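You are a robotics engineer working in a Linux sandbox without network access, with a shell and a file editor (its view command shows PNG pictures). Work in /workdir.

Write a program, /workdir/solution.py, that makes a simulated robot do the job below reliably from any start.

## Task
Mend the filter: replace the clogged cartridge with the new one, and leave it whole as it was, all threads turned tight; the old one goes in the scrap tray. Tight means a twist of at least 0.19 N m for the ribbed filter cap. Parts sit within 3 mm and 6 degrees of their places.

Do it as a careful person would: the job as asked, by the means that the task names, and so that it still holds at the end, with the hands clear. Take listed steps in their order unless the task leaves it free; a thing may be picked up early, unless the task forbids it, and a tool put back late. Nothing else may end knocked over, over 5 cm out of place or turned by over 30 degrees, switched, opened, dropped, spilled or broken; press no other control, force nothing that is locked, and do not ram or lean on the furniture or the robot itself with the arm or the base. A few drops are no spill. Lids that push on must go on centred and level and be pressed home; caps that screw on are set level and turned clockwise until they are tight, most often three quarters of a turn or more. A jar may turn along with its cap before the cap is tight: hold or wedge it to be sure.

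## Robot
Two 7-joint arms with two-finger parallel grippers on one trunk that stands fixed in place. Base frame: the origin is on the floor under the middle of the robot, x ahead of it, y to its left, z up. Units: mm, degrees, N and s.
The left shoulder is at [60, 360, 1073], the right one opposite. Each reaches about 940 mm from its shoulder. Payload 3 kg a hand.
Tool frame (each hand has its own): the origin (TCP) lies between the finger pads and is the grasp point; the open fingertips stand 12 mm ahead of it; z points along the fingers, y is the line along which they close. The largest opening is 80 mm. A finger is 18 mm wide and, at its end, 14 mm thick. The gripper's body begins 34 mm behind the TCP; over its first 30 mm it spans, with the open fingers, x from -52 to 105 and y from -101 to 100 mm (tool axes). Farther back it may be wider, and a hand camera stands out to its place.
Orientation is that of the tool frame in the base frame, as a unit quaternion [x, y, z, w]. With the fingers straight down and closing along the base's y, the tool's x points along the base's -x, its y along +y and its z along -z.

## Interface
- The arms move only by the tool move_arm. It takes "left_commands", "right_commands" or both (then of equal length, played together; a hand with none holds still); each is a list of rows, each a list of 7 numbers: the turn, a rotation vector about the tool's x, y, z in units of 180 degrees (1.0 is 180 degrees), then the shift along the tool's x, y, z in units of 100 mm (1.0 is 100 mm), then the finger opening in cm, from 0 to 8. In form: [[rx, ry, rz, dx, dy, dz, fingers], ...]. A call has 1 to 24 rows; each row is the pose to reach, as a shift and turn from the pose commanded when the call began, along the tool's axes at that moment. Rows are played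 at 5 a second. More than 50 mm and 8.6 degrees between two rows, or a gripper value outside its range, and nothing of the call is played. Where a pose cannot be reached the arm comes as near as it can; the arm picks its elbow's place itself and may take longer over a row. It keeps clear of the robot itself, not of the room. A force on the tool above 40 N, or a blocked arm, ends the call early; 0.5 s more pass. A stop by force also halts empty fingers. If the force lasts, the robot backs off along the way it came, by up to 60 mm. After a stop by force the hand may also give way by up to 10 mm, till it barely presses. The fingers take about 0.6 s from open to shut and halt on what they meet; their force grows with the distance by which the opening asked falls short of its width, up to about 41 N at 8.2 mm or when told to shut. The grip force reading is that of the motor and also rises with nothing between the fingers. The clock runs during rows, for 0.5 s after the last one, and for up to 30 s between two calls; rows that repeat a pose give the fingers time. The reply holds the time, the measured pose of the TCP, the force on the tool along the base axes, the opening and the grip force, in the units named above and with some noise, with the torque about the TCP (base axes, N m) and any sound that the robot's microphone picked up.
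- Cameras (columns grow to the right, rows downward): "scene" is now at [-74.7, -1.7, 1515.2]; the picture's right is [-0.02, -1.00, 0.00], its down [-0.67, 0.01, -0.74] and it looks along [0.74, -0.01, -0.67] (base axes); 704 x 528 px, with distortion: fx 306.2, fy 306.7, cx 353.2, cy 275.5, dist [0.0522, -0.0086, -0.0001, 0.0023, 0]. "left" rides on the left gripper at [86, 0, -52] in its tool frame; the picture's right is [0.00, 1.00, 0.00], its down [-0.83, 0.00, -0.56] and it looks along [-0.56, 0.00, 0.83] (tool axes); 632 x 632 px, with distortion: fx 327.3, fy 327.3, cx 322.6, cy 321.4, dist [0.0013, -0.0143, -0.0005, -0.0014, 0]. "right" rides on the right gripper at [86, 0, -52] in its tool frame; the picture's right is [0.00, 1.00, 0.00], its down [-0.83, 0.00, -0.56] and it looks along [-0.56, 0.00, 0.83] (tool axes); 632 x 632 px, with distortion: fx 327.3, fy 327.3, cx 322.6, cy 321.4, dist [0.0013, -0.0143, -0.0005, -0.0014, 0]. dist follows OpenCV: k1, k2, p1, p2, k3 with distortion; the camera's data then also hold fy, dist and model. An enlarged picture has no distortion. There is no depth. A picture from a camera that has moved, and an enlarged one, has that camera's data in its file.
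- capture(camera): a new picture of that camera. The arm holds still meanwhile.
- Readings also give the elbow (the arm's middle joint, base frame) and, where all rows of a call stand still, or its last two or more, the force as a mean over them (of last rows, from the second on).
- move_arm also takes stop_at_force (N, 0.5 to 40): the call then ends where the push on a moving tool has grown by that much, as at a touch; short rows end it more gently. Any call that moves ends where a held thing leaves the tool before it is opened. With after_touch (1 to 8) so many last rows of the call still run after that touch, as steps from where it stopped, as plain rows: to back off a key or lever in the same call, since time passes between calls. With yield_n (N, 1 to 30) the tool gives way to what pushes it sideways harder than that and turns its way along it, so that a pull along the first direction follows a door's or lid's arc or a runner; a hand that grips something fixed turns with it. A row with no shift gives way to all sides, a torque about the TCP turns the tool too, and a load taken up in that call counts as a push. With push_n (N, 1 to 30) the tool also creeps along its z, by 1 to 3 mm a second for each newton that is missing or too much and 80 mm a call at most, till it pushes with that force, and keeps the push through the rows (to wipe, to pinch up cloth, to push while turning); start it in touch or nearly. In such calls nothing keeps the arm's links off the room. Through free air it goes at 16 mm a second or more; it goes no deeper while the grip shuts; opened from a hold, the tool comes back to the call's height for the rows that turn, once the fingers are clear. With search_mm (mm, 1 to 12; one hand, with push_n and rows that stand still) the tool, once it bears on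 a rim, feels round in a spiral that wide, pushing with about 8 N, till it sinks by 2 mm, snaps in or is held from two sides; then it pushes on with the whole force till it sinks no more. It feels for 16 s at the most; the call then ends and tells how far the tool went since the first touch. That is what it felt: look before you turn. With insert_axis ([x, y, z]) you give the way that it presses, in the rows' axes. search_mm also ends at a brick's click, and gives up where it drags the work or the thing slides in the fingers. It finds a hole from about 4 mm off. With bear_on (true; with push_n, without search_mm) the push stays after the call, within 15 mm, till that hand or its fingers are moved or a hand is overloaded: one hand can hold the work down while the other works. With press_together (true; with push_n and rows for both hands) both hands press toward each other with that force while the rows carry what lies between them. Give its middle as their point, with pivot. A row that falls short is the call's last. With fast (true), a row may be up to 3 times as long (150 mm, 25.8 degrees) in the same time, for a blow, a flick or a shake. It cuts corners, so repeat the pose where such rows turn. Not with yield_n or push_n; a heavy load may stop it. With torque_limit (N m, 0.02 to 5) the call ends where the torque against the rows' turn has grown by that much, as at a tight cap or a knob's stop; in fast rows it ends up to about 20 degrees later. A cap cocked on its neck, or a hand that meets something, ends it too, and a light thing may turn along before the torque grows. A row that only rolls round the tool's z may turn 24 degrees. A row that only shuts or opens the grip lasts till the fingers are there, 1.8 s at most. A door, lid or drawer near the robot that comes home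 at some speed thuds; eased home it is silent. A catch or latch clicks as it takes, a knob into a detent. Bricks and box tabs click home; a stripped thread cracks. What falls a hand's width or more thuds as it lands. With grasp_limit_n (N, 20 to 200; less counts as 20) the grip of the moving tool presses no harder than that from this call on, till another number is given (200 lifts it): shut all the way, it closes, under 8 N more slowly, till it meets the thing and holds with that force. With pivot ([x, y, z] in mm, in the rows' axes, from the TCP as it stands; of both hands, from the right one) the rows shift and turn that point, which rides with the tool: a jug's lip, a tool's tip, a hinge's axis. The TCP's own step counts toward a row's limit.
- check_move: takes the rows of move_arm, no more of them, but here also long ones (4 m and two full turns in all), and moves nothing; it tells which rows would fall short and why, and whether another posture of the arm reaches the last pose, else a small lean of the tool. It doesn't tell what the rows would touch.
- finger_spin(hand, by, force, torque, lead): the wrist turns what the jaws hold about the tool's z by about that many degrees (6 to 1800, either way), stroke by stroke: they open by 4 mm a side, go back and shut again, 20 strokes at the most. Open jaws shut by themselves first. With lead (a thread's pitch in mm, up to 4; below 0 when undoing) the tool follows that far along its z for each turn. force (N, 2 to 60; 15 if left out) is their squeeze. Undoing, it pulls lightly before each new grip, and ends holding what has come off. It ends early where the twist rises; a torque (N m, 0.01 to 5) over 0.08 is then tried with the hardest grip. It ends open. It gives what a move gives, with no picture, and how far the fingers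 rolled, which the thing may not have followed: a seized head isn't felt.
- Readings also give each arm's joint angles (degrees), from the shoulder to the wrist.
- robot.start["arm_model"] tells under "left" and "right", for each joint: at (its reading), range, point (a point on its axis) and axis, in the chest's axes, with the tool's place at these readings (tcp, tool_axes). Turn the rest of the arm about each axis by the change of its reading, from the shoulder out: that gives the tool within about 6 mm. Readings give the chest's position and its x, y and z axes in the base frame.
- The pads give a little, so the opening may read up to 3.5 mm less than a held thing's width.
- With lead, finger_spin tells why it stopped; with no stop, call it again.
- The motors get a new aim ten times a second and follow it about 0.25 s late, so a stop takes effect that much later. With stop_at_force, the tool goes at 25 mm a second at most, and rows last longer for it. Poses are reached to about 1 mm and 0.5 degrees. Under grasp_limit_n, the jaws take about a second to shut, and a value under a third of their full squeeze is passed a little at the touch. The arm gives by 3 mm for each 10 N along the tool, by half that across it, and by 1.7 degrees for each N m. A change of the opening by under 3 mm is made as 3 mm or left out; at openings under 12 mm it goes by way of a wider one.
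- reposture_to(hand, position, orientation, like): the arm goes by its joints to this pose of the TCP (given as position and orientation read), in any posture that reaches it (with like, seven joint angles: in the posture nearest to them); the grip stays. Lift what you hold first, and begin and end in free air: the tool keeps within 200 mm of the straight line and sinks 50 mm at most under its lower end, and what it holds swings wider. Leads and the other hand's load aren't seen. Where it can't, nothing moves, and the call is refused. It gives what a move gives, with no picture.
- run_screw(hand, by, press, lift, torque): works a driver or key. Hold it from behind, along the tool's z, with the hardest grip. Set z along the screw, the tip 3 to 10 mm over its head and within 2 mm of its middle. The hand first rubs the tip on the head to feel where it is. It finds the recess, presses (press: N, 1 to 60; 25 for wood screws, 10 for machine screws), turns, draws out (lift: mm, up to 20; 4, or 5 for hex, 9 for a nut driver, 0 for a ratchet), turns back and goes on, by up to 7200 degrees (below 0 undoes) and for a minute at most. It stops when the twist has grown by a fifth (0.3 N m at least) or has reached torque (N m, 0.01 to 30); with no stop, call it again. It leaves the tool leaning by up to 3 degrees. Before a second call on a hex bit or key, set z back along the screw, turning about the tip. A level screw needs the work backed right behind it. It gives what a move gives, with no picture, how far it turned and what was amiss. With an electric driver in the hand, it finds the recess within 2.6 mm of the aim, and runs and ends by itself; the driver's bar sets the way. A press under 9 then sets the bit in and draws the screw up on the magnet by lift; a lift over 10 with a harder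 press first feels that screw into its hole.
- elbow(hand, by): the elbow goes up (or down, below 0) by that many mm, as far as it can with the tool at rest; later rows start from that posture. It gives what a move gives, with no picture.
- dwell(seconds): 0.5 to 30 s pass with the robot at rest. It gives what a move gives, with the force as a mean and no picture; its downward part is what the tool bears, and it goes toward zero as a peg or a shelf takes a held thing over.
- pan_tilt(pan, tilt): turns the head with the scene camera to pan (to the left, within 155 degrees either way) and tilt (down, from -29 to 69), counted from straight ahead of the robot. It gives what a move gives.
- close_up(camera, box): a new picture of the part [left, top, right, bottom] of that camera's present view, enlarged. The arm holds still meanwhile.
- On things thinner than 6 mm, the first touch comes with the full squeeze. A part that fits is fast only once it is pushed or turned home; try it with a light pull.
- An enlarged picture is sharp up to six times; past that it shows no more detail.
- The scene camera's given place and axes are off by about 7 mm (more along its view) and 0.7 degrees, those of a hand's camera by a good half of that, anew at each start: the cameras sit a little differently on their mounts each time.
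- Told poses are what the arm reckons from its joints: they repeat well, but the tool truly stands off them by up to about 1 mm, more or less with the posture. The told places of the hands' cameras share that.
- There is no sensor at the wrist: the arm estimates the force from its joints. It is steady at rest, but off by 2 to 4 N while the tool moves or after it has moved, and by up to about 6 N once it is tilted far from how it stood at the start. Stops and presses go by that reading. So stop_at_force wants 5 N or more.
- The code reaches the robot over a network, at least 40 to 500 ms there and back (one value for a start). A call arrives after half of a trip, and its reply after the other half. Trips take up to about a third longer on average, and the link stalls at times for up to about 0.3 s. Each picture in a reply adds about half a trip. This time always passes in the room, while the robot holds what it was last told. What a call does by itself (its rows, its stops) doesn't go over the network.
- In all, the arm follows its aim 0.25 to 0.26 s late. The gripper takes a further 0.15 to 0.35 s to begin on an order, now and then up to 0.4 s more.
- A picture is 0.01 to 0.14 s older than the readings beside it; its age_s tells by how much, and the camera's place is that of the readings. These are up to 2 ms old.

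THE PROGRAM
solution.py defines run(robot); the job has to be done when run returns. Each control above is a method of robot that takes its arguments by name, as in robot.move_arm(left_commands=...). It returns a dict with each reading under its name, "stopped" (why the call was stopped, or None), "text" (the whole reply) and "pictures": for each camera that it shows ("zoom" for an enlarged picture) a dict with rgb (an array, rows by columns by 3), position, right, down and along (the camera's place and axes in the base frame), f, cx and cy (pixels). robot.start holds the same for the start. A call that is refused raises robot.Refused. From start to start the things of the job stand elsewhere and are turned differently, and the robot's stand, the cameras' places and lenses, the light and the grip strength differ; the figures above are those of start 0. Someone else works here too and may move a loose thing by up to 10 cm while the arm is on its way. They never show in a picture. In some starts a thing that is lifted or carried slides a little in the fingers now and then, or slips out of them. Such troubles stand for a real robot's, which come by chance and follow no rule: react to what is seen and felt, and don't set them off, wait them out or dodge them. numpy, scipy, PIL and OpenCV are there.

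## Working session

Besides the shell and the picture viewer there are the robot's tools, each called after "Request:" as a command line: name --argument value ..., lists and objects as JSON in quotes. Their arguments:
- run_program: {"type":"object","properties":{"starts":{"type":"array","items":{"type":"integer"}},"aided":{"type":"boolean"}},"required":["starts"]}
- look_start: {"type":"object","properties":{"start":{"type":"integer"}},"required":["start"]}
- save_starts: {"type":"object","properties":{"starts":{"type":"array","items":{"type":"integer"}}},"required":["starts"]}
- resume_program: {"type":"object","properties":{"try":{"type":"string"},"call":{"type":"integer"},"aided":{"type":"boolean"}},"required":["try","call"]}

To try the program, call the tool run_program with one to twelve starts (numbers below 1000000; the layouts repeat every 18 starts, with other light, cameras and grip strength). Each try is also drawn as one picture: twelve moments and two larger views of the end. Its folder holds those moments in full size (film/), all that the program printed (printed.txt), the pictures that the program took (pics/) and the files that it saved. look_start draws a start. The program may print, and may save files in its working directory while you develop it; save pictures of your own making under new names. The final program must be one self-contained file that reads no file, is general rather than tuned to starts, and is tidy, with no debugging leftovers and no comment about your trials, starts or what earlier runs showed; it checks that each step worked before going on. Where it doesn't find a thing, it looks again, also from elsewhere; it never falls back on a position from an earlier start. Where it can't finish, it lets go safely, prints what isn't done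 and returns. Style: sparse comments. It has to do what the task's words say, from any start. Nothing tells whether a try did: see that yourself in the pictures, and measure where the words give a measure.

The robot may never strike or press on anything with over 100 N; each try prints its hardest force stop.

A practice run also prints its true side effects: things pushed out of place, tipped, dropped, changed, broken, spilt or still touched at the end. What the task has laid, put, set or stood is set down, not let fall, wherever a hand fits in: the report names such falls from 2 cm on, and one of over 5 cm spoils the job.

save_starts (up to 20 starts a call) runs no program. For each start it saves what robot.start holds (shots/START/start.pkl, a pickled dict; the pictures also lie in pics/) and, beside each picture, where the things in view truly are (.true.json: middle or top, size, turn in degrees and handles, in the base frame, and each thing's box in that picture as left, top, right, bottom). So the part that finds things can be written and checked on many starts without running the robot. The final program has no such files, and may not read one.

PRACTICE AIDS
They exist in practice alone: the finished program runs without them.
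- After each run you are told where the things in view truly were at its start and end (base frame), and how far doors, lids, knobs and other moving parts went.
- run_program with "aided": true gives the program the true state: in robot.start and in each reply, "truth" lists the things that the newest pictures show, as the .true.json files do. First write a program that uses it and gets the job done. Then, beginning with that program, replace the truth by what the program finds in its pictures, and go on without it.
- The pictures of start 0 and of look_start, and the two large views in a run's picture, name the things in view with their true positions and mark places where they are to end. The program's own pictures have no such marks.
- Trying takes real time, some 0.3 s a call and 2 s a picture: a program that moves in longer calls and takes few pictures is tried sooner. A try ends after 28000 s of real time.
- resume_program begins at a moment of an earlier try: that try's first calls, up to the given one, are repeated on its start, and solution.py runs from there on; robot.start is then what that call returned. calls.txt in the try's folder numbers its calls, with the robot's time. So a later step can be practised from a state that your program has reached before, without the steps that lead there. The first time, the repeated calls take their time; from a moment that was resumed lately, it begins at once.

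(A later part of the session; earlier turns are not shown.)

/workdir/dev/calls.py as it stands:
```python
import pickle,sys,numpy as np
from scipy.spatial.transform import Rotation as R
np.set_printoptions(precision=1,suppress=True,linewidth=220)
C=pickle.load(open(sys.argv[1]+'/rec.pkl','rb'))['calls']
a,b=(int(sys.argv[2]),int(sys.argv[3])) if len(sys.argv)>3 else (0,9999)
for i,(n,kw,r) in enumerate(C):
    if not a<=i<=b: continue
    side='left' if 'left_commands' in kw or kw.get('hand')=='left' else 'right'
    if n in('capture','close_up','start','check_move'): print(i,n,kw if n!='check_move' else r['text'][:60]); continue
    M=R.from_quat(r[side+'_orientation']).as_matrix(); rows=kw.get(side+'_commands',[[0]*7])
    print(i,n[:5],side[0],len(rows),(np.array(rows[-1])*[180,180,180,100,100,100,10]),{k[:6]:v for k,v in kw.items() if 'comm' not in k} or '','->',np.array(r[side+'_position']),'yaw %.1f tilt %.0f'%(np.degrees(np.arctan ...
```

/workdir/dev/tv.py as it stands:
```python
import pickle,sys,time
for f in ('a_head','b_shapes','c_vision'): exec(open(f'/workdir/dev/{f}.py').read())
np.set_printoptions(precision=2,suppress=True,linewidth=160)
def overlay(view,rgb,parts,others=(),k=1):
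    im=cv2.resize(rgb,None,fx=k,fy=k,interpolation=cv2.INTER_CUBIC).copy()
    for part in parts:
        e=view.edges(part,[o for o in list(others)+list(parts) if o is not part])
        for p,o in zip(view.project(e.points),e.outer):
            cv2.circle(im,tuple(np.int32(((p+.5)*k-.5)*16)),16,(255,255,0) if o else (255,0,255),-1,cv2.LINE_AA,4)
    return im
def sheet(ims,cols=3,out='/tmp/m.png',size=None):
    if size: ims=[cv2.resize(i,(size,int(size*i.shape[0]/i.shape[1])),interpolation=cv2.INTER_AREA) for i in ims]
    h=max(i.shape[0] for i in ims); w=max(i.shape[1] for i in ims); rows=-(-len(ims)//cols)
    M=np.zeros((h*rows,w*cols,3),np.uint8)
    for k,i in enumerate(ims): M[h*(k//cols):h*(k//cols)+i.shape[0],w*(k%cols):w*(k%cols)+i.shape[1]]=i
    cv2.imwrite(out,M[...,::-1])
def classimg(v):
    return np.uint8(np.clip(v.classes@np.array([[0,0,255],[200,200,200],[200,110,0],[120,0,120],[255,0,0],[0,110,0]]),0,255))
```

```bash
cd /workdir/dev; cat c_vision.py d_arm.py; cat x_cfg.py x_drop.py
```

```text
# ---------------------------------------------------------------- vision

Edges = namedtuple("Edges", "points normals colours outer")


def sample(image, pixels):
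    flat = np.float32(pixels).reshape(-1, pixels.shape[-2], 2)
    values = cv2.remap(image, flat, None, cv2.INTER_LINEAR, borderMode=cv2.BORDER_REPLICATE)
    return values.reshape(pixels.shape[:-1] + image.shape[2:])


class Camera:
    """What is learnt about a camera: how it sits on its mount, and the table's colour in it."""

    def __init__(self, name):
        self.name = name
        self.error = np.zeros(6)
        self.table_colour = None


class View:
    """A picture with its geometry and colour classes. jaws: pose and opening of its hand."""

    def __init__(self, camera, picture, jaws=None):
        self.camera, self.jaws = camera, jaws
        self.told_eye = np.array(picture["position"], float)
        self.told_axes = np.column_stack([picture[k] for k in ("right", "down", "along")])
        self.f = np.array([picture["f"], picture.get("fy", picture["f"])])
        self.centre = np.array([picture["cx"], picture["cy"]])
        self.dist = picture.get("dist", np.zeros(5))
        rgb = np.float32(picture["rgb"])
        self.size = np.array(rgb.shape[1::-1])
        self.tone = np.sqrt(rgb + 4) * 16
        self.blurred = {}
        smooth = cv2.GaussianBlur(rgb, (0, 0), 0.9) + 4
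        u, v = (np.log(smooth[..., k] / smooth[..., 1]) for k in (0, 2))
        greenish = (u < -0.12) & (v < -0.1)
        if camera.table_colour is None or greenish.mean() > 0.1:
            camera.table_colour = np.median(smooth[greenish], 0)
        red, green, blue = camera.table_colour
        u, v = u - math.log(red / green) - 0.24, v - math.log(blue / green) - 0.14
        light = smooth.max(2) / green
        is_blue = ramp(v - u, 0.22, 0.38) * ramp(v, 0.05, 0.2)
        grey = ramp(u, -0.18, -0.1) * ramp(v, -0.35, -0.2) * (1 - is_blue)
        self.classes = np.float32(np.dstack([
            is_blue,
            grey * ramp(u, 0.35, 0.2) * ramp(light, 0.4, 0.6),
            ramp(u, 0.12, 0.28) * ramp(v + 0.45 * u, 0.05, -0.1),
            np.maximum(grey * ramp(u, 0.85, 0.65) * ramp(light, 0.8, 0.6), ramp(smooth.mean(2) / green, 0.3, 0.2)),
            ramp(u, 0.6, 0.8) * ramp(v, -0.55, -0.4),
            ramp(u, -0.1, -0.16) * ramp(v, 0.05, -0.03)]))

    def pose(self, error=None):
        error = self.camera.error if error is None else error
        return self.told_eye + self.told_axes @ error[:3], self.told_axes @ turn(error[3:])

    @property
    def eye(self):
        return self.pose()[0]

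    def project(self, points, error=None):
        eye, axes = self.pose(error)
        c = (points - eye) @ axes
        x, y = (np.clip(c[..., k] / np.maximum(c[..., 2], 1), -1.6, 1.6) for k in (0, 1))
        k1, k2, p1, p2, k3 = self.dist
        r2 = x * x + y * y
        radial = 1 + r2 * (k1 + r2 * (k2 + r2 * k3))
        return np.stack([x * radial + 2 * p1 * x * y + p2 * (r2 + 2 * x * x),
                         y * radial + 2 * p2 * x * y + p1 * (r2 + 2 * y * y)], -1) * self.f + self.centre

    def shows(self, pixels):
        return ((pixels > 2) & (pixels < self.size - 3)).all(-1)

    def scale(self, point):
        """Pixels to the mm at that point."""
        eye, axes = self.pose()
        return self.f[0] / max((point - eye) @ axes[:, 2], 30)

    def soft(self, sigma):
        sigma = 0.6 * 1.2 ** round(math.log(max(sigma / 0.6, 1), 1.2))
        if sigma not in self.blurred:
            self.blurred = dict(list(self.blurred.items())[-2:])
            self.blurred[sigma] = cv2.GaussianBlur(self.tone, (0, 0), sigma)
        return self.blurred[sigma]

    def in_hand(self, points):
        position, axes, opening = self.jaws
        x, y, z = np.moveaxis((points - position) @ axes, -1, 0)
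        y = np.abs(y) - opening / 2
        finger = (abs(x) < 11) & (z < 13) & (y > 0.5) & (y < 17 + 0.8 * np.maximum(-z - 5, 0))
        return finger | ((z < -33) & (abs(x) < 35) & (y < 70))

    def edges(self, part, others=(), spacing=2.5):
        """The part's edges that can be seen here; normals of outer ones point away from it."""
        eye = self.eye
        points, tangents, colours = part.edges(eye, spacing)
        rays = unit(eye - points)
        steps = np.arange(1.0, 125, 1.5)[:, None]
        ahead = points[:, None] + steps * rays[:, None]
        hidden = part.contains(ahead).any(1)
        for other in others:
            hidden |= other.contains(ahead).any(1)
        if self.jaws:
            hidden |= self.in_hand(ahead[:, ::2][:, :25]).any(1)
        points, tangents, colours, rays = (a[~hidden] for a in (points, tangents, colours, rays))
        normals = unit(np.cross(tangents, rays))
        line = np.arange(-110, 110, 2.0)[:, None] * rays[:, None]

        def covered(offset):
            return part.contains((points + offset * normals)[:, None] + line).any(1)

        plus, minus = covered(2), covered(-2)
        normals[plus] *= -1
        return Edges(points, normals, colours, (plus != minus) & ~covered(0.1))

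    def across(self, edges):
        at = self.project(edges.points)
        return at, unit(self.project(edges.points + 0.1 * edges.normals) - at)

    def match(self, edges, shifts, reach):
        """For each shift of the part, how well its outline parts its colour from another."""
        edges = Edges(*(a[edges.outer] for a in edges))
        if len(edges.points) < 8:
            return np.zeros(len(shifts))
        gap = max(reach * self.scale(edges.points.mean(0)), 1.2)
        step = gap * self.across(edges)[1]
        at = self.project(edges.points + shifts[:, None])
        image = self.soft(gap / 2.5)
        contrast = norm(sample(image, at + step) - sample(image, at - step), axis=-1)
        pixels = (np.clip(at + s * step + 0.5, 0, self.size - 1).astype(int) for s in (-1.8, -1, 1))
        deep, inside, outside = (self.classes[p[..., 1], p[..., 0], edges.colours] for p in pixels)
        seen = self.shows(at)
        merit = np.maximum(deep, inside) * np.maximum(contrast / (contrast + 25), 0.8 * (1 - outside)) * seen
        return merit.sum(1) / np.maximum(seen.sum(1), 0.7 * seen.shape[1])

    def trace(self, edges, reach):
        """The picture's own edges within reach: their pixels, directions and weights."""
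        at, normals = self.across(edges)
        if not len(at):
            return at, normals, np.zeros(0)
        width = max(reach * self.scale(edges.points.mean(0)), 1.5)
        offsets = np.linspace(-width, width, 21)
        gap = max(width / 6, 0.7)
        pixels = at[:, None] + offsets[:, None] * normals[:, None]
        along = gap * 1.5 * normals[:, None, ::-1] * [1, -1]
        image = self.soft(gap * 0.8)
        change = sum(sample(image, pixels + k * along + gap * normals[:, None])
                     - sample(image, pixels + k * along - gap * normals[:, None]) for k in (-1, 0, 1))
        strength = norm(change, axis=-1) / 3
        peaks = (strength[:, 1:-1] > strength[:, :-2]) & (strength[:, 1:-1] >= strength[:, 2:])
        best = np.argmax(peaks * strength[:, 1:-1] * np.exp(-(offsets[1:-1] / width) ** 2), 1) + 1
        rows = np.arange(len(at))
        a, b, c = (strength[rows, best + k] for k in (-1, 0, 1))
        found = offsets[best] + np.clip((a - c) / (2 * np.minimum(a - 2 * b + c, -1e-6)), -0.5, 0.5) * width / 10
        weights = peaks.any(1) * self.shows(at) * ramp(b, 3, 18)
        return at + found[:, None] * normals, normals, weights


def moved(part, change):
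    rotation = turn(frame(part.axis)[:, :2] @ change[3:5])
    axis = rotation @ part.axis
    return Part(part.shape, part.middle + change[:3] - axis * part.shape.height / 2, axis), rotation


def fit(views, part, others=(), give=(10, 10, 10, 5, 5), reaches=(3, 2, 1, 0.7), camera=None):
    """Lays the part on the pictures' edges. give: how far its place (mm) and lean (degrees)
    may be off. With camera, that camera's mounting error is found as well."""
    spread = np.r_[give, (4, 4, 4, 0.5, 0.5, 0.5) if camera else ()]
    first, x = part, np.r_[np.zeros(5), camera.error if camera else ()]
    for reach in reaches:
        traces = []
        for view in views:
            edges = view.edges(part, others)
            local = (edges.points - part.middle) @ moved(first, x)[1]
            traces.append((view, local, view.scale(part.middle), *view.trace(edges, reach)))
        weights = np.concatenate([t[-1] for t in traces])

        def misses(x):
            now, rotation = moved(first, x)
            return np.concatenate([
                ((view.project(local @ rotation.T + now.middle, x[5:] if view.camera is camera else None)
                  - found) * normals).sum(1) / scale for view, local, scale, found, normals, _ in traces])

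        for _ in range(4):
            miss = misses(x)
            slopes = np.column_stack([(misses(x + 0.01 * e) - miss) / 0.01 for e in np.eye(len(x))])
            w = weights / (1 + (miss / (0.35 * reach)) ** 2) / reach ** 2
            x = x - np.linalg.solve(slopes.T * w @ slopes + np.diag(spread ** -2.0),
                                    slopes.T * w @ miss + x / spread ** 2)
        part = moved(first, x)[0]
        if camera:
            camera.error = x[5:]
    return part


def merit(view, part, others=(), reach=1.2):
    return view.match(view.edges(part, others), np.zeros((1, 3)), reach)[0]


def mean_merit(views, part, others):
    return np.mean([merit(view, part, others) for view in views])


def likeness(views, part, others):
    """Like merit, but counts the inner edges too: they tell poses with the same outline apart."""
    return np.mean([merit(view, part, others) + view.trace(view.edges(part, others), 1)[2].mean() / 2
                    for view in views])


def slide(views, part, span, others=(), directions=np.eye(3)[:2]):
    """The part shifted by up to span along the directions to where it matches best."""
    while span > 2.5:
        line = np.linspace(-span, span, 17)
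        shifts = np.array(list(itertools.product(line, repeat=len(directions)))) @ directions
        scores = sum(view.match(view.edges(part, others, 4), shifts, max(span / 8, 1.5)) for view in views)
        part = part.shifted(shifts[np.argmax(scores - 1e-4 * norm(shifts, axis=1))])
        span /= 4
    return part


def follow(views, part, others, span, directions):
    """(merit, part): the part where it is expected or, if that matches clearly better, shifted and tilted."""
    def rated(start, give, reaches):
        found = fit(views, start, others, give, reaches)
        return mean_merit(views, found, others), found

    best, shifted = rated(part, (1, 1, 1, 2, 2), (2, 1, 0.7)), slide(views, part, span, others, directions)
    for lean, gain in ((2, 0.05), (12, 0.12)) if span else ():
        other = rated(shifted, (2, 2, 2, lean, lean), (5, 3, 2, 1, 0.7))
        if other[0] > best[0] + gain:
            best = other
    return best


# ---------------------------------------------------------------- arms

def pose_for(grip, part, axes):
    """The tool pose, close to those axes, that has the part where grip has it in the tool's axes."""
    axes = turn(swing(axes @ grip.axis, part.axis)) @ axes
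    return part.foot - axes @ grip.foot, axes


class Arm:
    def __init__(self, robot, side):
        self.robot, self.side = robot, side
        self.model = {k: np.array(v, float) for k, v in robot.start["arm_model"][side].items()}
        self.chest = np.array(robot.start["chest position"], float)
        self.shoulder = self.chest + self.model["point"][0]
        self.wrist_sense = np.sign(self.model["axis"][6] @ self.model["tool_axes"][2])
        self.camera = Camera(side)
        self.opening = 80.0
        self.held = self.held_width = None
        self.read(robot.start)
        self.aim = self.position, self.axes

    def read(self, reply):
        self.position, self.joints, self.torque, self.width, quaternion = (
            np.array(reply[f"{self.side}_{k}"], float)
            for k in ("position", "joint angles", "ft_torque", "grip_width", "orientation"))
        self.axes = Rotation.from_quat(quaternion).as_matrix()
        return reply

    def bearing(self, point):
        x, y = (point - self.shoulder)[:2]
        return math.degrees(math.atan2(y, x))

    def links(self, joints):
        """The joints' axes and points, and the tool's pose, at those angles."""
        m, rotation, shift, lines = self.model, np.eye(3), self.chest, []
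        for axis, point, step in zip(m["axis"], m["point"], turn(unit(m["axis"]) * (joints - m["at"])[:, None])):
            lines.append((rotation @ axis, rotation @ point + shift))
            rotation, shift = rotation @ step, shift + rotation @ (point - step @ point)
        return *np.swapaxes(lines, 0, 1), rotation @ m["tcp"] + shift, rotation @ m["tool_axes"].T

    def forearm(self, joints):
        """Points along the forearm and along the bar on its inner side."""
        spins, points = self.links(joints)[:2]
        line = np.linspace(*points[3:5], 10)
        return np.vstack([line, line[5:] - math.copysign(58, self.shoulder[1]) * spins[5]])

    def solve(self, position, axes):
        """Joint angles for a tool pose, or None where it is not comfortably within reach."""
        m = self.model
        if norm(position - 207 * axes[:, 2] - self.shoulder) > 825:
            return None
        q = m["at"] * [1, 1, 0, 1, 0, 1, 1]
        for _ in range(40):
            spins, points, tool, tool_axes = self.links(q)
            miss = np.r_[position - tool, 250 * np.radians(rotvec(axes @ tool_axes.T))]
            if norm(miss) < 0.5:
                break
            jacobian = np.hstack([np.cross(spins, tool - points), 250 * spins]).T * [1, 1, 0.3, 1, 1, 1, 1]
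            step = np.degrees(jacobian.T @ np.linalg.solve(jacobian @ jacobian.T + 100 * np.eye(6), miss))
            step *= [1, 1, 0.3, 1, 1, 1, 1]
            q += step * min(1, 25 / abs(step).max())
        low, high = m["range"].T
        q[6] = (q[6] - low[6] + 16) % 360 + low[6] - 16
        margin = np.array([8, 8, 8, 6, 8, 8, 25])
        return q if norm(miss) < 0.5 and q[3] > 26 and ((q > low + margin) & (q < high - margin)).all() else None

    def commands(self, steps):
        """steps: (rotation vector, shift) in the tool's axes."""
        rows = [[*map(float, np.r_[np.divide(w, 180), np.divide(d, 100)]), self.opening / 10] for w, d in steps]
        return {self.side + "_commands": rows}

    def play(self, steps, **options):
        """Returns whether the move ended early."""
        reply = self.read(self.robot.move_arm(**self.commands(steps), **options))
        (position, axes), (rotation, shift) = self.aim, steps[-1]
        position, axes = position + axes @ shift, axes @ turn(rotation)
        stopped = bool(reply["stopped"]) or "out of reach" in reply["text"]
        trust = 1 if stopped else 0.3 if norm(shift) > 10 else 0
        self.aim = (position + trust * (self.position - position),
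                    axes @ turn(trust * rotvec(axes.T @ self.axes)))
        if self.held and ("left the tool" in reply["text"] or self.width < self.held_width - 6):
            name, self.held = self.held.shape.name, None
            raise Trouble(f"the {name} slipped out of the fingers")
        if "out of reach" in reply["text"] and "stop_at_force" not in options:
            raise Trouble(f"the {self.side} arm fell short")
        return stopped

    def jaws(self, opening, **options):
        if opening > 0:
            self.held = None
        self.opening = float(min(opening, 80))
        self.play([(0 * UP, 0 * UP)] * 2, **options)

    def way(self, position, axes):
        """The swing and the roll to those axes; the roll goes the way that the wrist allows."""
        relative = self.aim[1].T @ axes
        lean = swing(UP, relative[:, 2])
        roll = rotvec(turn(-lean) @ relative)[2]
        goal = self.solve(position, axes) if abs(roll) > 25 else None
        if goal is not None:
            roll += 360 * round(((goal[6] - self.joints[6]) * self.wrist_sense - roll) / 360)
        return lean, roll

    def move(self, position, axes=None, step=None, **options):
        """Goes straight to a pose by that many mm a row; by default, more gently with a load."""
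        axes, step = self.aim[1] if axes is None else axes, step or (15 if self.held else 30)
        while True:
            shift = (position - self.aim[0]) @ self.aim[1]
            lean, roll = self.way(position, axes)
            rows = max(norm(shift) / step, math.hypot(norm(lean), roll) / 6)
            share = min(1.0, 18 / max(rows, 1), 120 / max(abs(roll), 1))
            t = np.linspace(0, 1, math.ceil(rows * share * 1.2) + 1 + (rows < 1))[1:]
            steps = [(rotvec(turn(lean * k) @ turn(UP * roll * k)), shift * k)
                     for k in share * (t - np.sin(2 * np.pi * t) / 25)]
            stopped = self.play(steps + steps[-1:] * 2, **options)
            if stopped and not options:
                raise Trouble(f"the {self.side} arm was stopped")
            if stopped or share == 1:
                return stopped

    def rise(self, distance, step=15.0, **options):
        return self.move(self.aim[0] + UP * distance, step=step, **options)

    def can_follow(self, poses):
        steps, last = [], 0 * UP
        for position, axes in poses:
            short = rotvec(self.aim[1].T @ axes)
            last = min(short, short - 360 * unit(short), key=lambda w: norm(w - last))
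            steps.append((last, (position - self.aim[0]) @ self.aim[1]))
        return "fall short" not in self.robot.check_move(**self.commands(steps))["text"]

    def reposture(self, position, axes):
        """Goes by the joints to a pose, into the usual posture with the elbow on top."""
        joints = self.solve(position, axes)
        if joints is not None and abs(joints - self.joints).max() > 3:
            self.read(self.robot.reposture_to(hand=self.side, position=position.tolist(), like=joints.tolist(),
                                              orientation=Rotation.from_matrix(axes).as_quat().tolist()))
            self.aim = self.position, self.axes

    def roll(self, degrees, advance=0.0, rate=18.0, **options):
        t = np.linspace(0, 1, math.ceil(abs(degrees) / rate) + 1)[1:]
        return self.play([(UP * degrees * k, UP * advance * k) for k in np.r_[t, 1]], **options)

    @property
    def twist(self):
        """The torque with which the tool's clockwise roll is resisted."""
        return -self.torque @ self.axes[:, 2]

    @property
    def load(self):
        return Part(self.held.shape, self.position + self.axes @ self.held.foot, self.axes @ self.held.axis)

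    def hold(self, part):
        self.held = Part(part.shape, (part.foot - self.position) @ self.axes, part.axis @ self.axes)

    def look(self):
        picture = self.robot.capture(camera=self.side)["pictures"][self.side]
        return View(self.camera, picture, (self.position, self.axes, self.width))



DROP_SHAPES = [('stopper', False), ('stopper', False), ('old cartridge', False), ('old cartridge', False), ('new cartridge', False), ('cap', True)]
DROP_CALLS = [1, 1, 2, 2]


# ---- test harness: lets a held part fall once, at a random moment
import os, random
random.seed(os.urandom(8))
DROP = dict(shape=random.choice(DROP_SHAPES), skip=random.choice(DROP_CALLS), done=False)
_play = Arm.play
def _play_and_drop(self, steps, **options):
    if self.held and not DROP['done'] and self.held.shape.name == DROP['shape'][0] and norm(steps[-1][1]) > 15 and not options:
        if (DROP['shape'][0] == 'cap') and (DROP['shape'][1] != (NEW in JOB[0].bench.parts and JOB[0].inside(NEW))):
            return _play(self, steps, **options)
        DROP['skip'] -= 1
        if DROP['skip'] < 0:
            DROP['done'] = True
            k = random.randint(1, len(steps))
            held, self.held = self.held, None
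            self.opening = 0.0
            rows = steps[:k]
            self.robot.move_arm(**{self.side + '_commands': [[*map(float, np.r_[np.divide(w, 180), np.divide(d, 100)]), 0 if i < k - 3 else (self.width + 8) / 10] for i, (w, d) in enumerate(rows + rows[-1:] * (k < 4) * 2)]})
            self.read(self.robot.move_arm(**{self.side + '_commands': [[0] * 6 + [(self.width + 3) / 10]] * 2}))
            self.read(self.robot.move_arm(**{self.side + '_commands': [[0] * 7] * 2}))
            self.aim = self.position, self.axes
            print('TEST DROP', DROP['shape'], self.position.round())
            raise Trouble(f"the {held.shape.name} slipped out of the fingers")
    return _play(self, steps, **options)
Arm.play = _play_and_drop
JOB = []
_job_init = Job.__init__
def _keep(self, robot):
    _job_init(self, robot); JOB.append(self)
Job.__init__ = _keep
```

```bash
cd /workdir; ls runs | tail -14; for s in 13 16 15 2; do echo == $s; cat runs/036_start$s/printed.txt | head -30; ls runs/036_start$s; done
```

```text
035_start5
035_start9
036_start11
036_start13
036_start14
036_start15
036_start16
036_start17
036_start2
036_start3
036_start6
036_start7
036_start8
036_start9
== 13
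[244 422s] TEST DROP ('cap', True) [673.  -6. 996.]
[244 422s] Trouble: the cap slipped out of the fingers.
[324 582s] extra {'left hand would fall short': 'row 1, 2, 3, 14, 15, 16, 17, 20, 21, 22, 23 (row 1: the arm would meet the other arm; short by 65.0 mm and 0.0 degrees; another posture of the arm reaches the last pose)'}
[325 582s] extra {'left hand would fall short': 'row 1 (row 1: the arm would meet the other arm; short by 148.0 mm and 0.0 degrees; no clear posture reaches the last pose from here; it does with the tool turned by [-9.0, -11.0, -5.0] degrees about the base axes)'}
[325 582s] Trouble: it found no way there; nothing moved.
[326 585s] extra {'left hand out of reach, approached as far as the arm can': 'row 10 (row 10: the arm would meet the other arm; short by 14.0 mm and 0.0 degrees)'}
[326 585s] Trouble: the left arm fell short.
[331 601s] extra {'left hand out of reach, approached as far as the arm can': 'row 13 (row 13: the arm would meet the other arm; short by 4.0 mm and 0.0 degrees)'}
[331 601s] Trouble: the left arm fell short.
[333 603s] extra {'left hand out of reach, approached as far as the arm can': 'row 1 (row 1: the arm would meet the other arm; short by 10.0 mm and 0.0 degrees)'}
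[333 603s] Trouble: the left arm fell short.
[335 605s] extra {'left hand out of reach, approached as far as the arm can': 'row 1 (row 1: the arm would meet the other arm; short by 10.0 mm and 0.0 degrees)'}
[335 605s] Trouble: the left arm fell short.
[468 883s] The filter is mended.
[468 883s] cpu 68 clock 883.0 MB 401
calls.txt
film
film.png
log.txt
pics
printed.txt
rec.pkl
solution.py
== 16
[134 240s] TEST DROP ('old cartridge', False) [735. 160. 984.]
[134 240s] Trouble: the old cartridge slipped out of the fingers.
[224 389s] Trouble: the old cartridge cannot be gripped where it is.
[251 436s] Trouble: the old cartridge cannot be gripped where it is.
[278 482s] Trouble: the old cartridge cannot be gripped where it is.
[305 529s] Trouble: the old cartridge cannot be gripped where it is.
[332 576s] Trouble: the old cartridge cannot be gripped where it is.
[359 622s] Trouble: the old cartridge cannot be gripped where it is.
[365 635s] Not done: scrap old, insert new, insert stopper, put cap on, tighten, check.
[365 635s] cpu 61 clock 635.0 MB 398
calls.txt
film
film.png
log.txt
pics
printed.txt
rec.pkl
solution.py
== 15
[133 256s] TEST DROP ('old cartridge', False) [618. 211. 977.]
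[133 256s] Trouble: the old cartridge slipped out of the fingers.
[439 784s] Trouble: the old cartridge has moved.
[543 972s] Trouble: the old cartridge has moved.
[646 1159s] Trouble: the old cartridge has moved.
[749 1346s] Trouble: the old cartridge has moved.
[853 1535s] Trouble: the old cartridge has moved.
[957 1724s] Trouble: the old cartridge has moved.
[964 1744s] Not done: scrap old, insert new, insert stopper, put cap on, tighten, check.
[964 1744s] cpu 112 clock 1743.9 MB 476
calls.txt
film
film.png
log.txt
pics
printed.txt
rec.pkl
solution.py
== 2
[134 278s] TEST DROP ('old cartridge', False) [697.  69. 989.]
[134 278s] Trouble: the old cartridge slipped out of the fingers.
[218 436s] Trouble: the old cartridge is nowhere to be seen.
[289 568s] Trouble: the old cartridge is nowhere to be seen.
[360 700s] Trouble: the old cartridge is nowhere to be seen.
[431 831s] Trouble: the old cartridge is nowhere to be seen.
[501 960s] Trouble: the old cartridge is nowhere to be seen.
[571 1091s] Trouble: the old cartridge is nowhere to be seen.
[641 1222s] Trouble: the old cartridge is nowhere to be seen.
[646 1232s] Not done: find dropped parts, scrap old, insert new, insert stopper, put cap on, tighten, check.
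[646 1232s] cpu 72 clock 1232.2 MB 398
calls.txt
film
film.png
log.txt
pics
printed.txt
rec.pkl
solution.py
```

View /workdir/runs/036_start13/film.png

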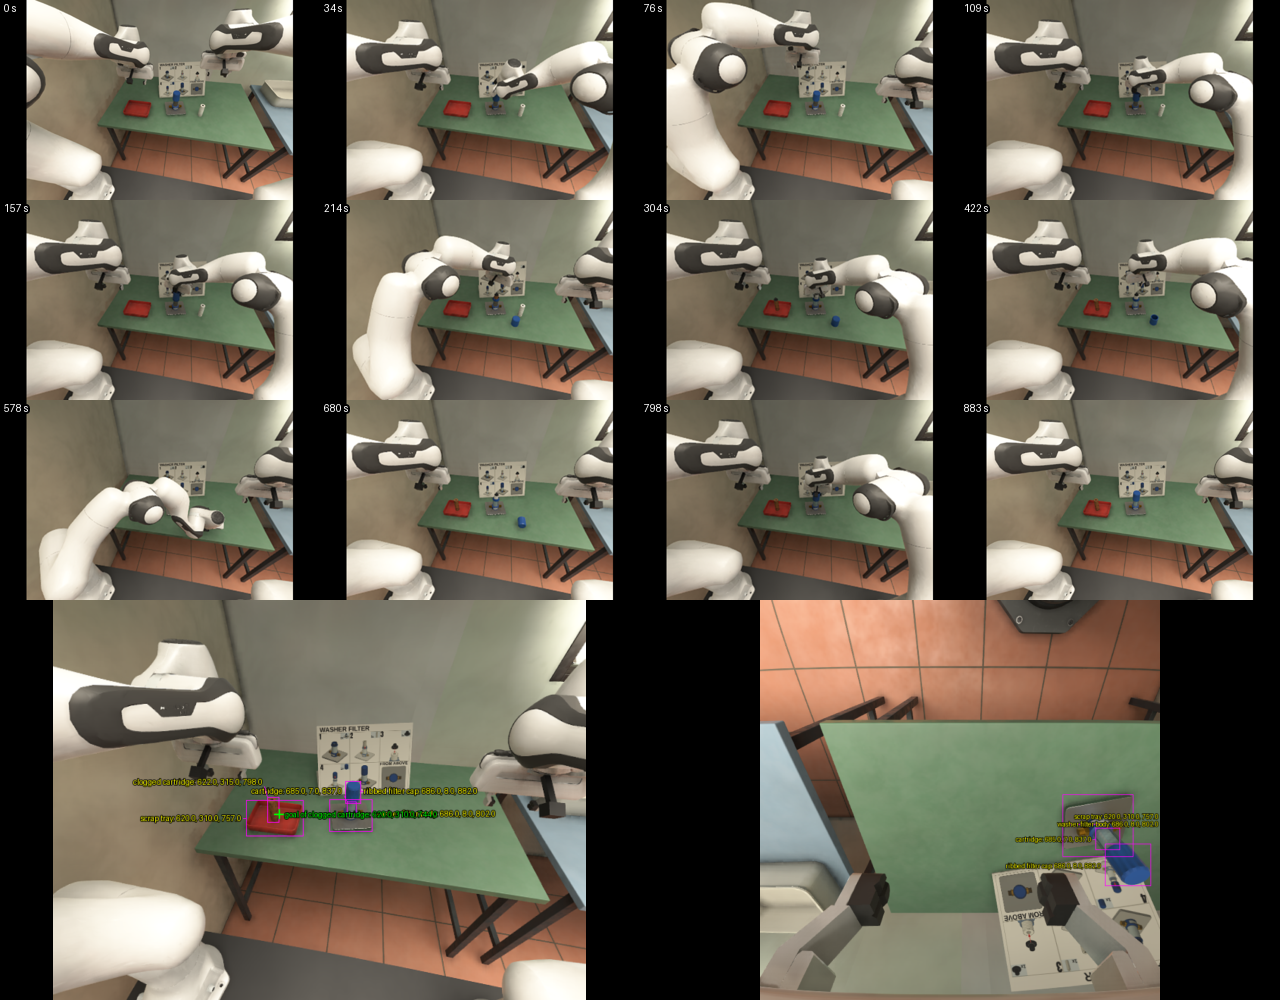

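```bash
cd /workdir; python3 dev/calls.py runs/036_start13 305 340 | cut -c1-220; grep -n -E "^\[(3[0-3][0-9]) " runs/036_start13/log.txt | cut -c1-200 | head -40
```

```text
305 check_move every row is in reach
306 move_ r 20 [ 14.5  16.6  82.1 -40.9   0.  -54.5  74.7]  -> [ 550.6 -209.6  881.5] yaw 97.5 tilt 0 w 74.8 F [0.0, -0.8, 0.9] Tz -0.21 [ 12  12   4 135  -1  33 -79] 
307 capture {'camera': 'right'}
308 check_move every row is in reach
309 move_ r 19 [ -0.   -0.   80.   -1.1   0.4 -16.8  74.7]  -> [ 549.8 -208.6  898.7] yaw 17.5 tilt 0 w 74.8 F [-1.5, -0.1, -0.8] Tz -0.02 [ 20   9  -3 134   0  35   0] 
310 capture {'camera': 'right'}
311 check_move every row is in reach
312 move_ r 14 [  -0.1    0.    17.3  -66.  -158.4 -221.3   74.7]  -> [ 659.2 -339.5 1120.4] yaw -0.0 tilt 0 w 74.8 F [0.6, -1.4, 0.3] Tz -0.32 [ 11   7 -10 101   1  71   0] 
313 repos r 1 [0 0 0 0 0 0 0] {'hand': 'right', 'positi': [659.76, -339.85000000000014, 1120.1200000000001], 'like': [2.701535059902411, 7.406727652499298, -0.837513481288007, 101.82887892322749, 0.15949765913357672, 70.
314 move_ r 12 [  0.    0.    0.  239.1  -0.4   1.4  74.7]  -> [ 420.2 -339.8 1119. ] yaw -0.0 tilt 0 w 74.8 F [0.1, 0.3, 0.3] Tz -0.16 [  3 -35   0 145   0  70   3] 
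315 check_move every row is in reach
316 move_ l 24 [ -16.6  -11.9  105.6  -68.8 -323.4  142.8   75.5]  -> [487.7  14.4 980.1] yaw -107.7 tilt 18 w 75.2 F [1.3, 0.0, 0.7] Tz 0.14 [ 27   2  12 134 -22  31 -48] 
317 move_ l 17 [  -7.6   10.6   73.  -209.3   78.6  106.8   75.5]  -> [ 533.9 -208.8  883.8] yaw 179.8 tilt 30 w 75.2 F [-0.4, 1.5, -1.0] Tz -0.01 [ 40  41  14  91 -54  41 -88] 
318 move_ l 5 [ -0.   -0.   -0.  -35.    0.   60.6  75.5]  -> [ 533.6 -208.9  813.5] yaw 179.9 tilt 30 w 75.2 F [-0.4, 0.8, -2.3] Tz 0.03 [ 42  48  11  88 -59  37 -83] 
319 capture {'camera': 'left'}
320 move_ l 13 [ -0.   -0.   -0.  -22.4   0.   38.9  75.5] {'stop_a': 9} -> [ 533.9 -208.4  769.1] yaw 179.9 tilt 30 w 75.2 F [-0.3, 1.3, -1.7] Tz 0.01 [ 44  54  10  86 -61  34 -81] 
321 move_ l 2 [0. 0. 0. 0. 0. 0. 0.] {'grasp_': 200} -> [ 534.1 -208.8  768.8] yaw 179.9 tilt 30 w 52.9 F [-0.6, 1.0, -0.6] Tz 0.06 [ 44  54  10  85 -61  35 -81] 
322 move_ l 10 [  0.    0.    0.    6.   -0.  -10.4   0. ] {'stop_a': 10} -> [ 533.8 -209.3  780.6] yaw 179.9 tilt 30 w 52.9 F [-1.1, 1.1, -1.8] Tz -0.02 [ 43  52  10  86 -60  35 -81] 
323 move_ l 4 [  0.    0.    0.    9.   -0.2 -15.7   0. ]  -> [ 533.9 -208.9  798.8] yaw 179.9 tilt 30 w 52.9 F [-0.2, 3.2, -0.7] Tz -0.13 [ 43  50  11  88 -59  36 -83] 
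324 check_move left hand would fall short: row 1, 2, 3, 14, 15, 16, 17, 20,
325 check_move left hand would fall short: row 1 (row 1: the arm would meet
326 move_ l 15 [   0.     0.     0.    79.8   -0.3 -138.2    0. ]  -> [ 533.8 -208.6  914.4] yaw 179.8 tilt 30 w 52.9 F [-2.9, 0.4, -0.7] Tz 0.1 [ 40  38  16  92 -52  43 -91] 
327 move_ l 24 [  0.    0.    0.  -36.    0.1  62.3   0. ] {'stop_a': 7} -> [ 533.7 -208.3  841.9] yaw 179.9 tilt 30 w 52.9 F [-0.6, 2.3, 0.0] Tz 0.01 [ 42  45  13  90 -57  38 -85] 
328 move_ l 24 [ -0.    0.    0.  -36.    0.2  62.4   0. ] {'stop_a': 7} -> [ 534.2 -208.4  769.4] yaw 179.9 tilt 30 w 52.9 F [0.3, 0.9, 0.7] Tz 0.19 [ 44  54  10  86 -61  35 -81] 
329 move_ l 8 [-0.   0.   0.  -9.4  0.1 16.   0. ] {'stop_a': 7} -> [ 534.2 -208.6  768.4] yaw 179.8 tilt 30 w 52.9 F [-1.7, 1.3, -1.4] Tz 0.15 [ 44  54  10  85 -61  34 -81] stopped in row 3 (left hand): 
330 move_ l 2 [ 0.   0.   0.   0.   0.   0.  67.9]  -> [ 534.2 -208.6  768.4] yaw 179.9 tilt 30 w 67.9 F [-1.5, 1.3, -1.6] Tz 0.15 [ 44  54  10  85 -61  34 -81] 
331 move_ l 15 [   0.     0.     0.    75.    -0.2 -129.9   67.9]  -> [ 533.8 -208.7  913.9] yaw 179.8 tilt 30 w 67.9 F [-1.8, -0.1, -1.6] Tz 0.2 [ 40  38  16  92 -52  43 -91] 
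332 move_ l 2 [ 0.   0.   0.   0.   0.   0.  67.9]  -> [ 533.9 -208.6  914. ] yaw 179.8 tilt 30 w 67.9 F [-1.4, 0.2, -1.7] Tz 0.19 [ 40  38  16  92 -52  43 -91] 
333 move_ l 6 [  0.    0.    0.   23.7  -0.  -41.   67.9]  -> [ 533.9 -208.6  914. ] yaw 179.8 tilt 30 w 67.9 F [-1.4, 0.2, -1.7] Tz 0.18 [ 40  38  16  92 -52  43 -91] 
334 move_ l 2 [ 0.   0.   0.   0.   0.   0.  67.9]  -> [ 533.9 -208.6  914. ] yaw 179.8 tilt 30 w 67.9 F [-1.4, 0.2, -1.8] Tz 0.19 [ 40  38  16  92 -52  43 -91] 
335 move_ l 6 [  0.    0.    0.   23.7  -0.  -41.   67.9]  -> [ 533.9 -208.6  914. ] yaw 179.8 tilt 30 w 67.9 F [-1.4, 0.2, -1.8] Tz 0.18 [ 40  38  16  92 -52  43 -91] 
336 check_move every row is in reach
337 move_ l 24 [  16.5  -12.3 -105.6  124.2 -324.7  -68.5   67.9]  -> [ 608.1  116.2 1035.3] yaw -73.3 tilt 12 w 67.9 F [1.4, 1.4, -0.1] Tz 0.05 [ 15   5   9 119  -8  43 -42] 
338 move_ l 17 [  7.9  10.5 -73.4 195.9 128.6 -71.5  67.9]  -> [ 659.8  341.1 1118.7] yaw 0.1 tilt 0 w 67.9 F [-0.1, -1.6, -0.8] Tz 0.1 [  4   7  -3 101   0  70   1] 
339 move_ l 12 [  0.    0.    0.  239.9  -0.2  -0.1  67.9]  -> [ 419.8  340.  1119.5] yaw 0.0 tilt 0 w 67.9 F [0.4, 1.7, 0.3] Tz 0.08 [  4 -35  -1 145   0  70   3] 
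340 check_move every row is in reach
```

```bash
cd /workdir; cat dev/lv.py; cat /tmp/t11.py | head -50; grep -n -E "first|study|sighted|there" runs/036_start15/log.txt | sed -n '22,50p' | cut -c1-200; echo; grep -n -E "first|study|sighted|there" runs/036_start2/log.txt | sed -n '22,45p' | cut -c1-200
```

```text
import pickle,glob,sys,time,os
for f in ('a_head','b_shapes','c_vision','d_arm','e_world'): exec(open(f'/workdir/dev/{f}.py').read())
exec('def overlay'+open('/workdir/dev/tv.py').read().split('def overlay')[1])
np.set_printoptions(precision=2,suppress=True,linewidth=180)
NAMES={s.name:s for s in (NEW,OLD,CAP,STOPPER,BODY)}
TRUE_NAMES = {NEW: 'cartridge', OLD: 'clogged cartridge', CAP: 'ribbed filter cap', STOPPER: 'cartridge stopper', BODY: 'washer filter body'}
class Run:
    def __init__(s,d):
        s.d=d; R=pickle.load(open(d+'/rec.pkl','rb')); s.calls=R['calls']; s.logged=R['views']
        files=[f for f in sorted(glob.glob(d+'/pics/*.png'),key=lambda f:int(os.path.basename(f).split('_')[0])) if not os.path.basename(f).startswith('000')]
        ns=[i for i,c in enumerate(s.calls) if i and c[2].get('pictures')]
        s.file=dict(zip(ns,files)) if len(ns)==len(files) else None
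        s.err={}
        for tag,n,cam,err,*_ in s.logged: s.err[cam]=err
    def rgb(s,n): return cv2.imread(s.file[n])[...,::-1].copy()
    def view(s,n):
        (k,p),=s.calls[n][2]['pictures'].items(); name='scene' if k=='zoom' else k
        cam=Camera(name); cam.error=s.err.get(name,np.zeros(6)).copy()
        for m in sorted(s.file):
            (kk,pp),=s.calls[m][2]['pictures'].items()
            if kk==name and m<n: View(cam,dict(pp,rgb=s.rgb(m))); break
        r=next(c[2] for c in s.calls[n::-1] if 'left_position' in c[2]); jaws=None
        if name!='scene': jaws=(np.array(r[name+'_position']),Rotation.from_quat(r[name+'_orientation']).as_matrix(),r[name+'_grip_width'])
        return View(cam,dict(p,rgb=s.rgb(n)),jaws)
    def truth(s,n,shape):
        for t in s.calls[n][2].get('truth',[]):
            if t['name']==TRUE_NAMES[shape] and 'centre' in t: return t
    def parts(s,n):
        out=[]
        for tag,m,cam,err,jaws,mem,foot,axis in s.logged:
            if m==n:
                sh=NAMES[mem[0][0]]
                for nm,h in mem[1:]: sh=sh.under(NAMES[nm],h)
                out.append((tag,Part(sh,foot,axis)))
        return out
def crop(view,im,point,mm,k,size=420):
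    c=(view.project(point)+.5)*k; h=mm*view.scale(point)*k
    M=np.array([[size/2/h,0,size/2-c[0]*size/2/h],[0,size/2/h,size/2-c[1]*size/2/h]])
    return cv2.warpAffine(im,M,(size,size),flags=cv2.INTER_AREA)
def bench_of(r,upto):
    b=Bench(); n=[l[1] for l in r.logged if l[0]=='new'][0]; v=r.view(n); b.level=741.; b.chart(v); b.find_card(v); b.find_tray(v)
    return b
exec(open('/workdir/dev/lv.py').read())
for f in ('f_hands','g_job'): exec(open(f'/workdir/dev/{f}.py').read())
def log(*a): pass
def world(d,upto):
    r=Run(d)
    class R: start=r.calls[0][2]
    w=Job(R); w.bench=b=bench_of(r,0)
    for tag,n,cam,err,jaws,mem,foot,axis in r.logged:
        if n<=upto and tag in('study','seated','there'):
            sh=NAMES[mem[0][0]]
            if tag=='seated' and sh in (OLD,STOPPER): continue
            b.note(Part(sh,foot,axis))
    return r,w,b
if __name__=='__main__':
    r,w,b=world('/workdir/runs/035_start16',274)
    b.note(resting(CAP,np.array([730.,-330]),b.level))
    for s,p in b.parts.items(): print(s.name,p.middle,p.lean)
    print(b.tray, b.level)
    st=b.parts[STOPPER]
    for lean in (37,60,120,140,180):
        goals=w.parking(STOPPER,lean,np.array([520,st.middle[1]/2]),100)
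        grips=[g for g in grips_on(STOPPER,st.lean,False) if goals and len(w.stances(g,goals[0])[1])]
        best=[]
        for g in grips:
            hull,opt=w.stances(g,st)
            if len(opt): best.append(max(b.clearance(st.foot+hull@a.T,{STOPPER}) for a in opt))
        print(lean,len(goals),len(grips),len(best),np.sort(best)[-5:])
    old=b.parts[OLD]
    for lean in (0,90):
        goals=w.parking(OLD,lean,np.array([520,old.middle[1]/2]),100); best=[]
        for g in grips_on(OLD,90,False):
            hull,opt=w.stances(g,old)
            if len(opt): best.append(max(b.clearance(old.foot+hull@a.T,{OLD}) for a in opt))
        print(lean,len(goals),np.sort(best)[-5:])
    print(list(w.ways_out(st)))
51:172  322s sighted old car [666. 208. 762.] 91* 0.45
52:172  322s sighted old car [667. 211. 761.] 91* 0.4
53:172  322s sighted old car [717. 215. 757.] 92* 0.37
54:172  322s sighted old car [718. 213. 757.] 89* 0.35
55:172  322s sighted old car [625. 194. 799.] 0* 0.31
56:172  322s sighted old car [631. 210. 761.] 89* 0.28
57:172  322s sighted old car [627. 199. 799.] 0* 0.28
58:172  322s sighted old car [635. 210. 761.] 87* 0.24
59:178  332s first   old car [648. 196. 762.] 88* [0.63 0.65 0.62]
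60:181  337s study   old car [648. 196. 763.] 89* [0.62 0.36]
61:190  351s first   old car [651. 194. 762.] 78* [0.64 0.63 0.6 ]
62:193  356s study   old car [649. 196. 763.] 88* [0.6  0.33]
63:210  387s first   old car [646. 189. 762.] 91* [0.29 0.59 0.42]
64:213  390s first   old car [649. 197. 762.] 91* [0.61 0.62 0.61]
65:216  395s study   old car [648. 197. 763.] 90* [0.59 0.38]
66:238  435s first   old car [649. 196. 763.] 92* [0.65 0.62 0.62]
67:241  440s study   old car [649. 196. 763.] 88* [0.59 0.32]
68:249  450s sighted old car [669. 210. 762.] 87* 0.75
69:252  457s first   old car [646. 194. 762.] 91* [0.4  0.64 0.55]
70:255  463s study   old car [647. 194. 762.] 91* [0.59 0.23]
71:255  463s sighted old car [669. 210. 762.] 88* 0.74
72:255  463s sighted old car [635. 208. 762.] 91* 0.54
73:255  463s sighted old car [636. 207. 762.] 90* 0.53
74:255  463s sighted old car [667. 211. 761.] 91* 0.42
75:255  463s sighted old car [665. 207. 762.] 91* 0.39
76:255  463s sighted old car [717. 215. 757.] 92* 0.37
77:255  463s sighted old car [719. 213. 757.] 87* 0.34
78:255  463s sighted old car [628. 206. 799.] 0* 0.29
79:255  463s sighted old car [628. 199. 799.] 0* 0.27

51:173  354s sighted old car [702.  37. 768.] 90* 0.28
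52:186  378s first   old car [708.  85. 758.] 96* [0.21 0.47 0.38 0.26]
53:189  384s study   old car [708.  85. 758.] 96* [0.44 0.07]
54:196  396s first   old car [716.  91. 757.] 87* [0.44 0.35 0.34 0.19]
55:200  404s study   old car [716.  90. 757.] 84* [0.42 0.23]
57:224  447s first   filter [676. -34. 804.] 0* [0.75]
58:227  453s study   filter [676. -34. 804.] 0* [0.73 0.7 ]
62:231  462s first   old car [ 821. -399.  795.] 0* [0.]
63:239  472s sighted old car [741.  88. 758.] 89* 0.72
64:243  483s first   old car [710.  82. 757.] 93* [0.24 0.33 0.29 0.25 0.24]
65:243  483s sighted old car [741.  88. 758.] 89* 0.72
66:243  483s sighted old car [719.  59. 757.] 88* 0.45
67:243  483s sighted old car [718.  59. 758.] 89* 0.42
68:243  483s sighted old car [700.  31. 767.] 90* 0.3
69:243  483s sighted old car [702.  36. 768.] 90* 0.29
70:257  510s first   old car [708.  85. 758.] 96* [0.19 0.47 0.33 0.25]
71:260  516s study   old car [708.  85. 758.] 95* [0.45 0.08]
72:267  528s first   old car [716.  91. 757.] 86* [0.45 0.36 0.28 0.21]
73:271  536s study   old car [716.  90. 757.] 84* [0.44 0.22]
75:295  579s first   filter [676. -34. 804.] 0* [0.75]
76:298  585s study   filter [677. -34. 804.] 0* [0.72 0.73]
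80:302  594s first   old car [ 821. -401.  795.] 0* [0.]
81:310  604s sighted old car [741.  88. 758.] 88* 0.73
82:314  615s first   old car [710.  82. 757.] 92* [0.24 0.28 0.23 0.22]
```

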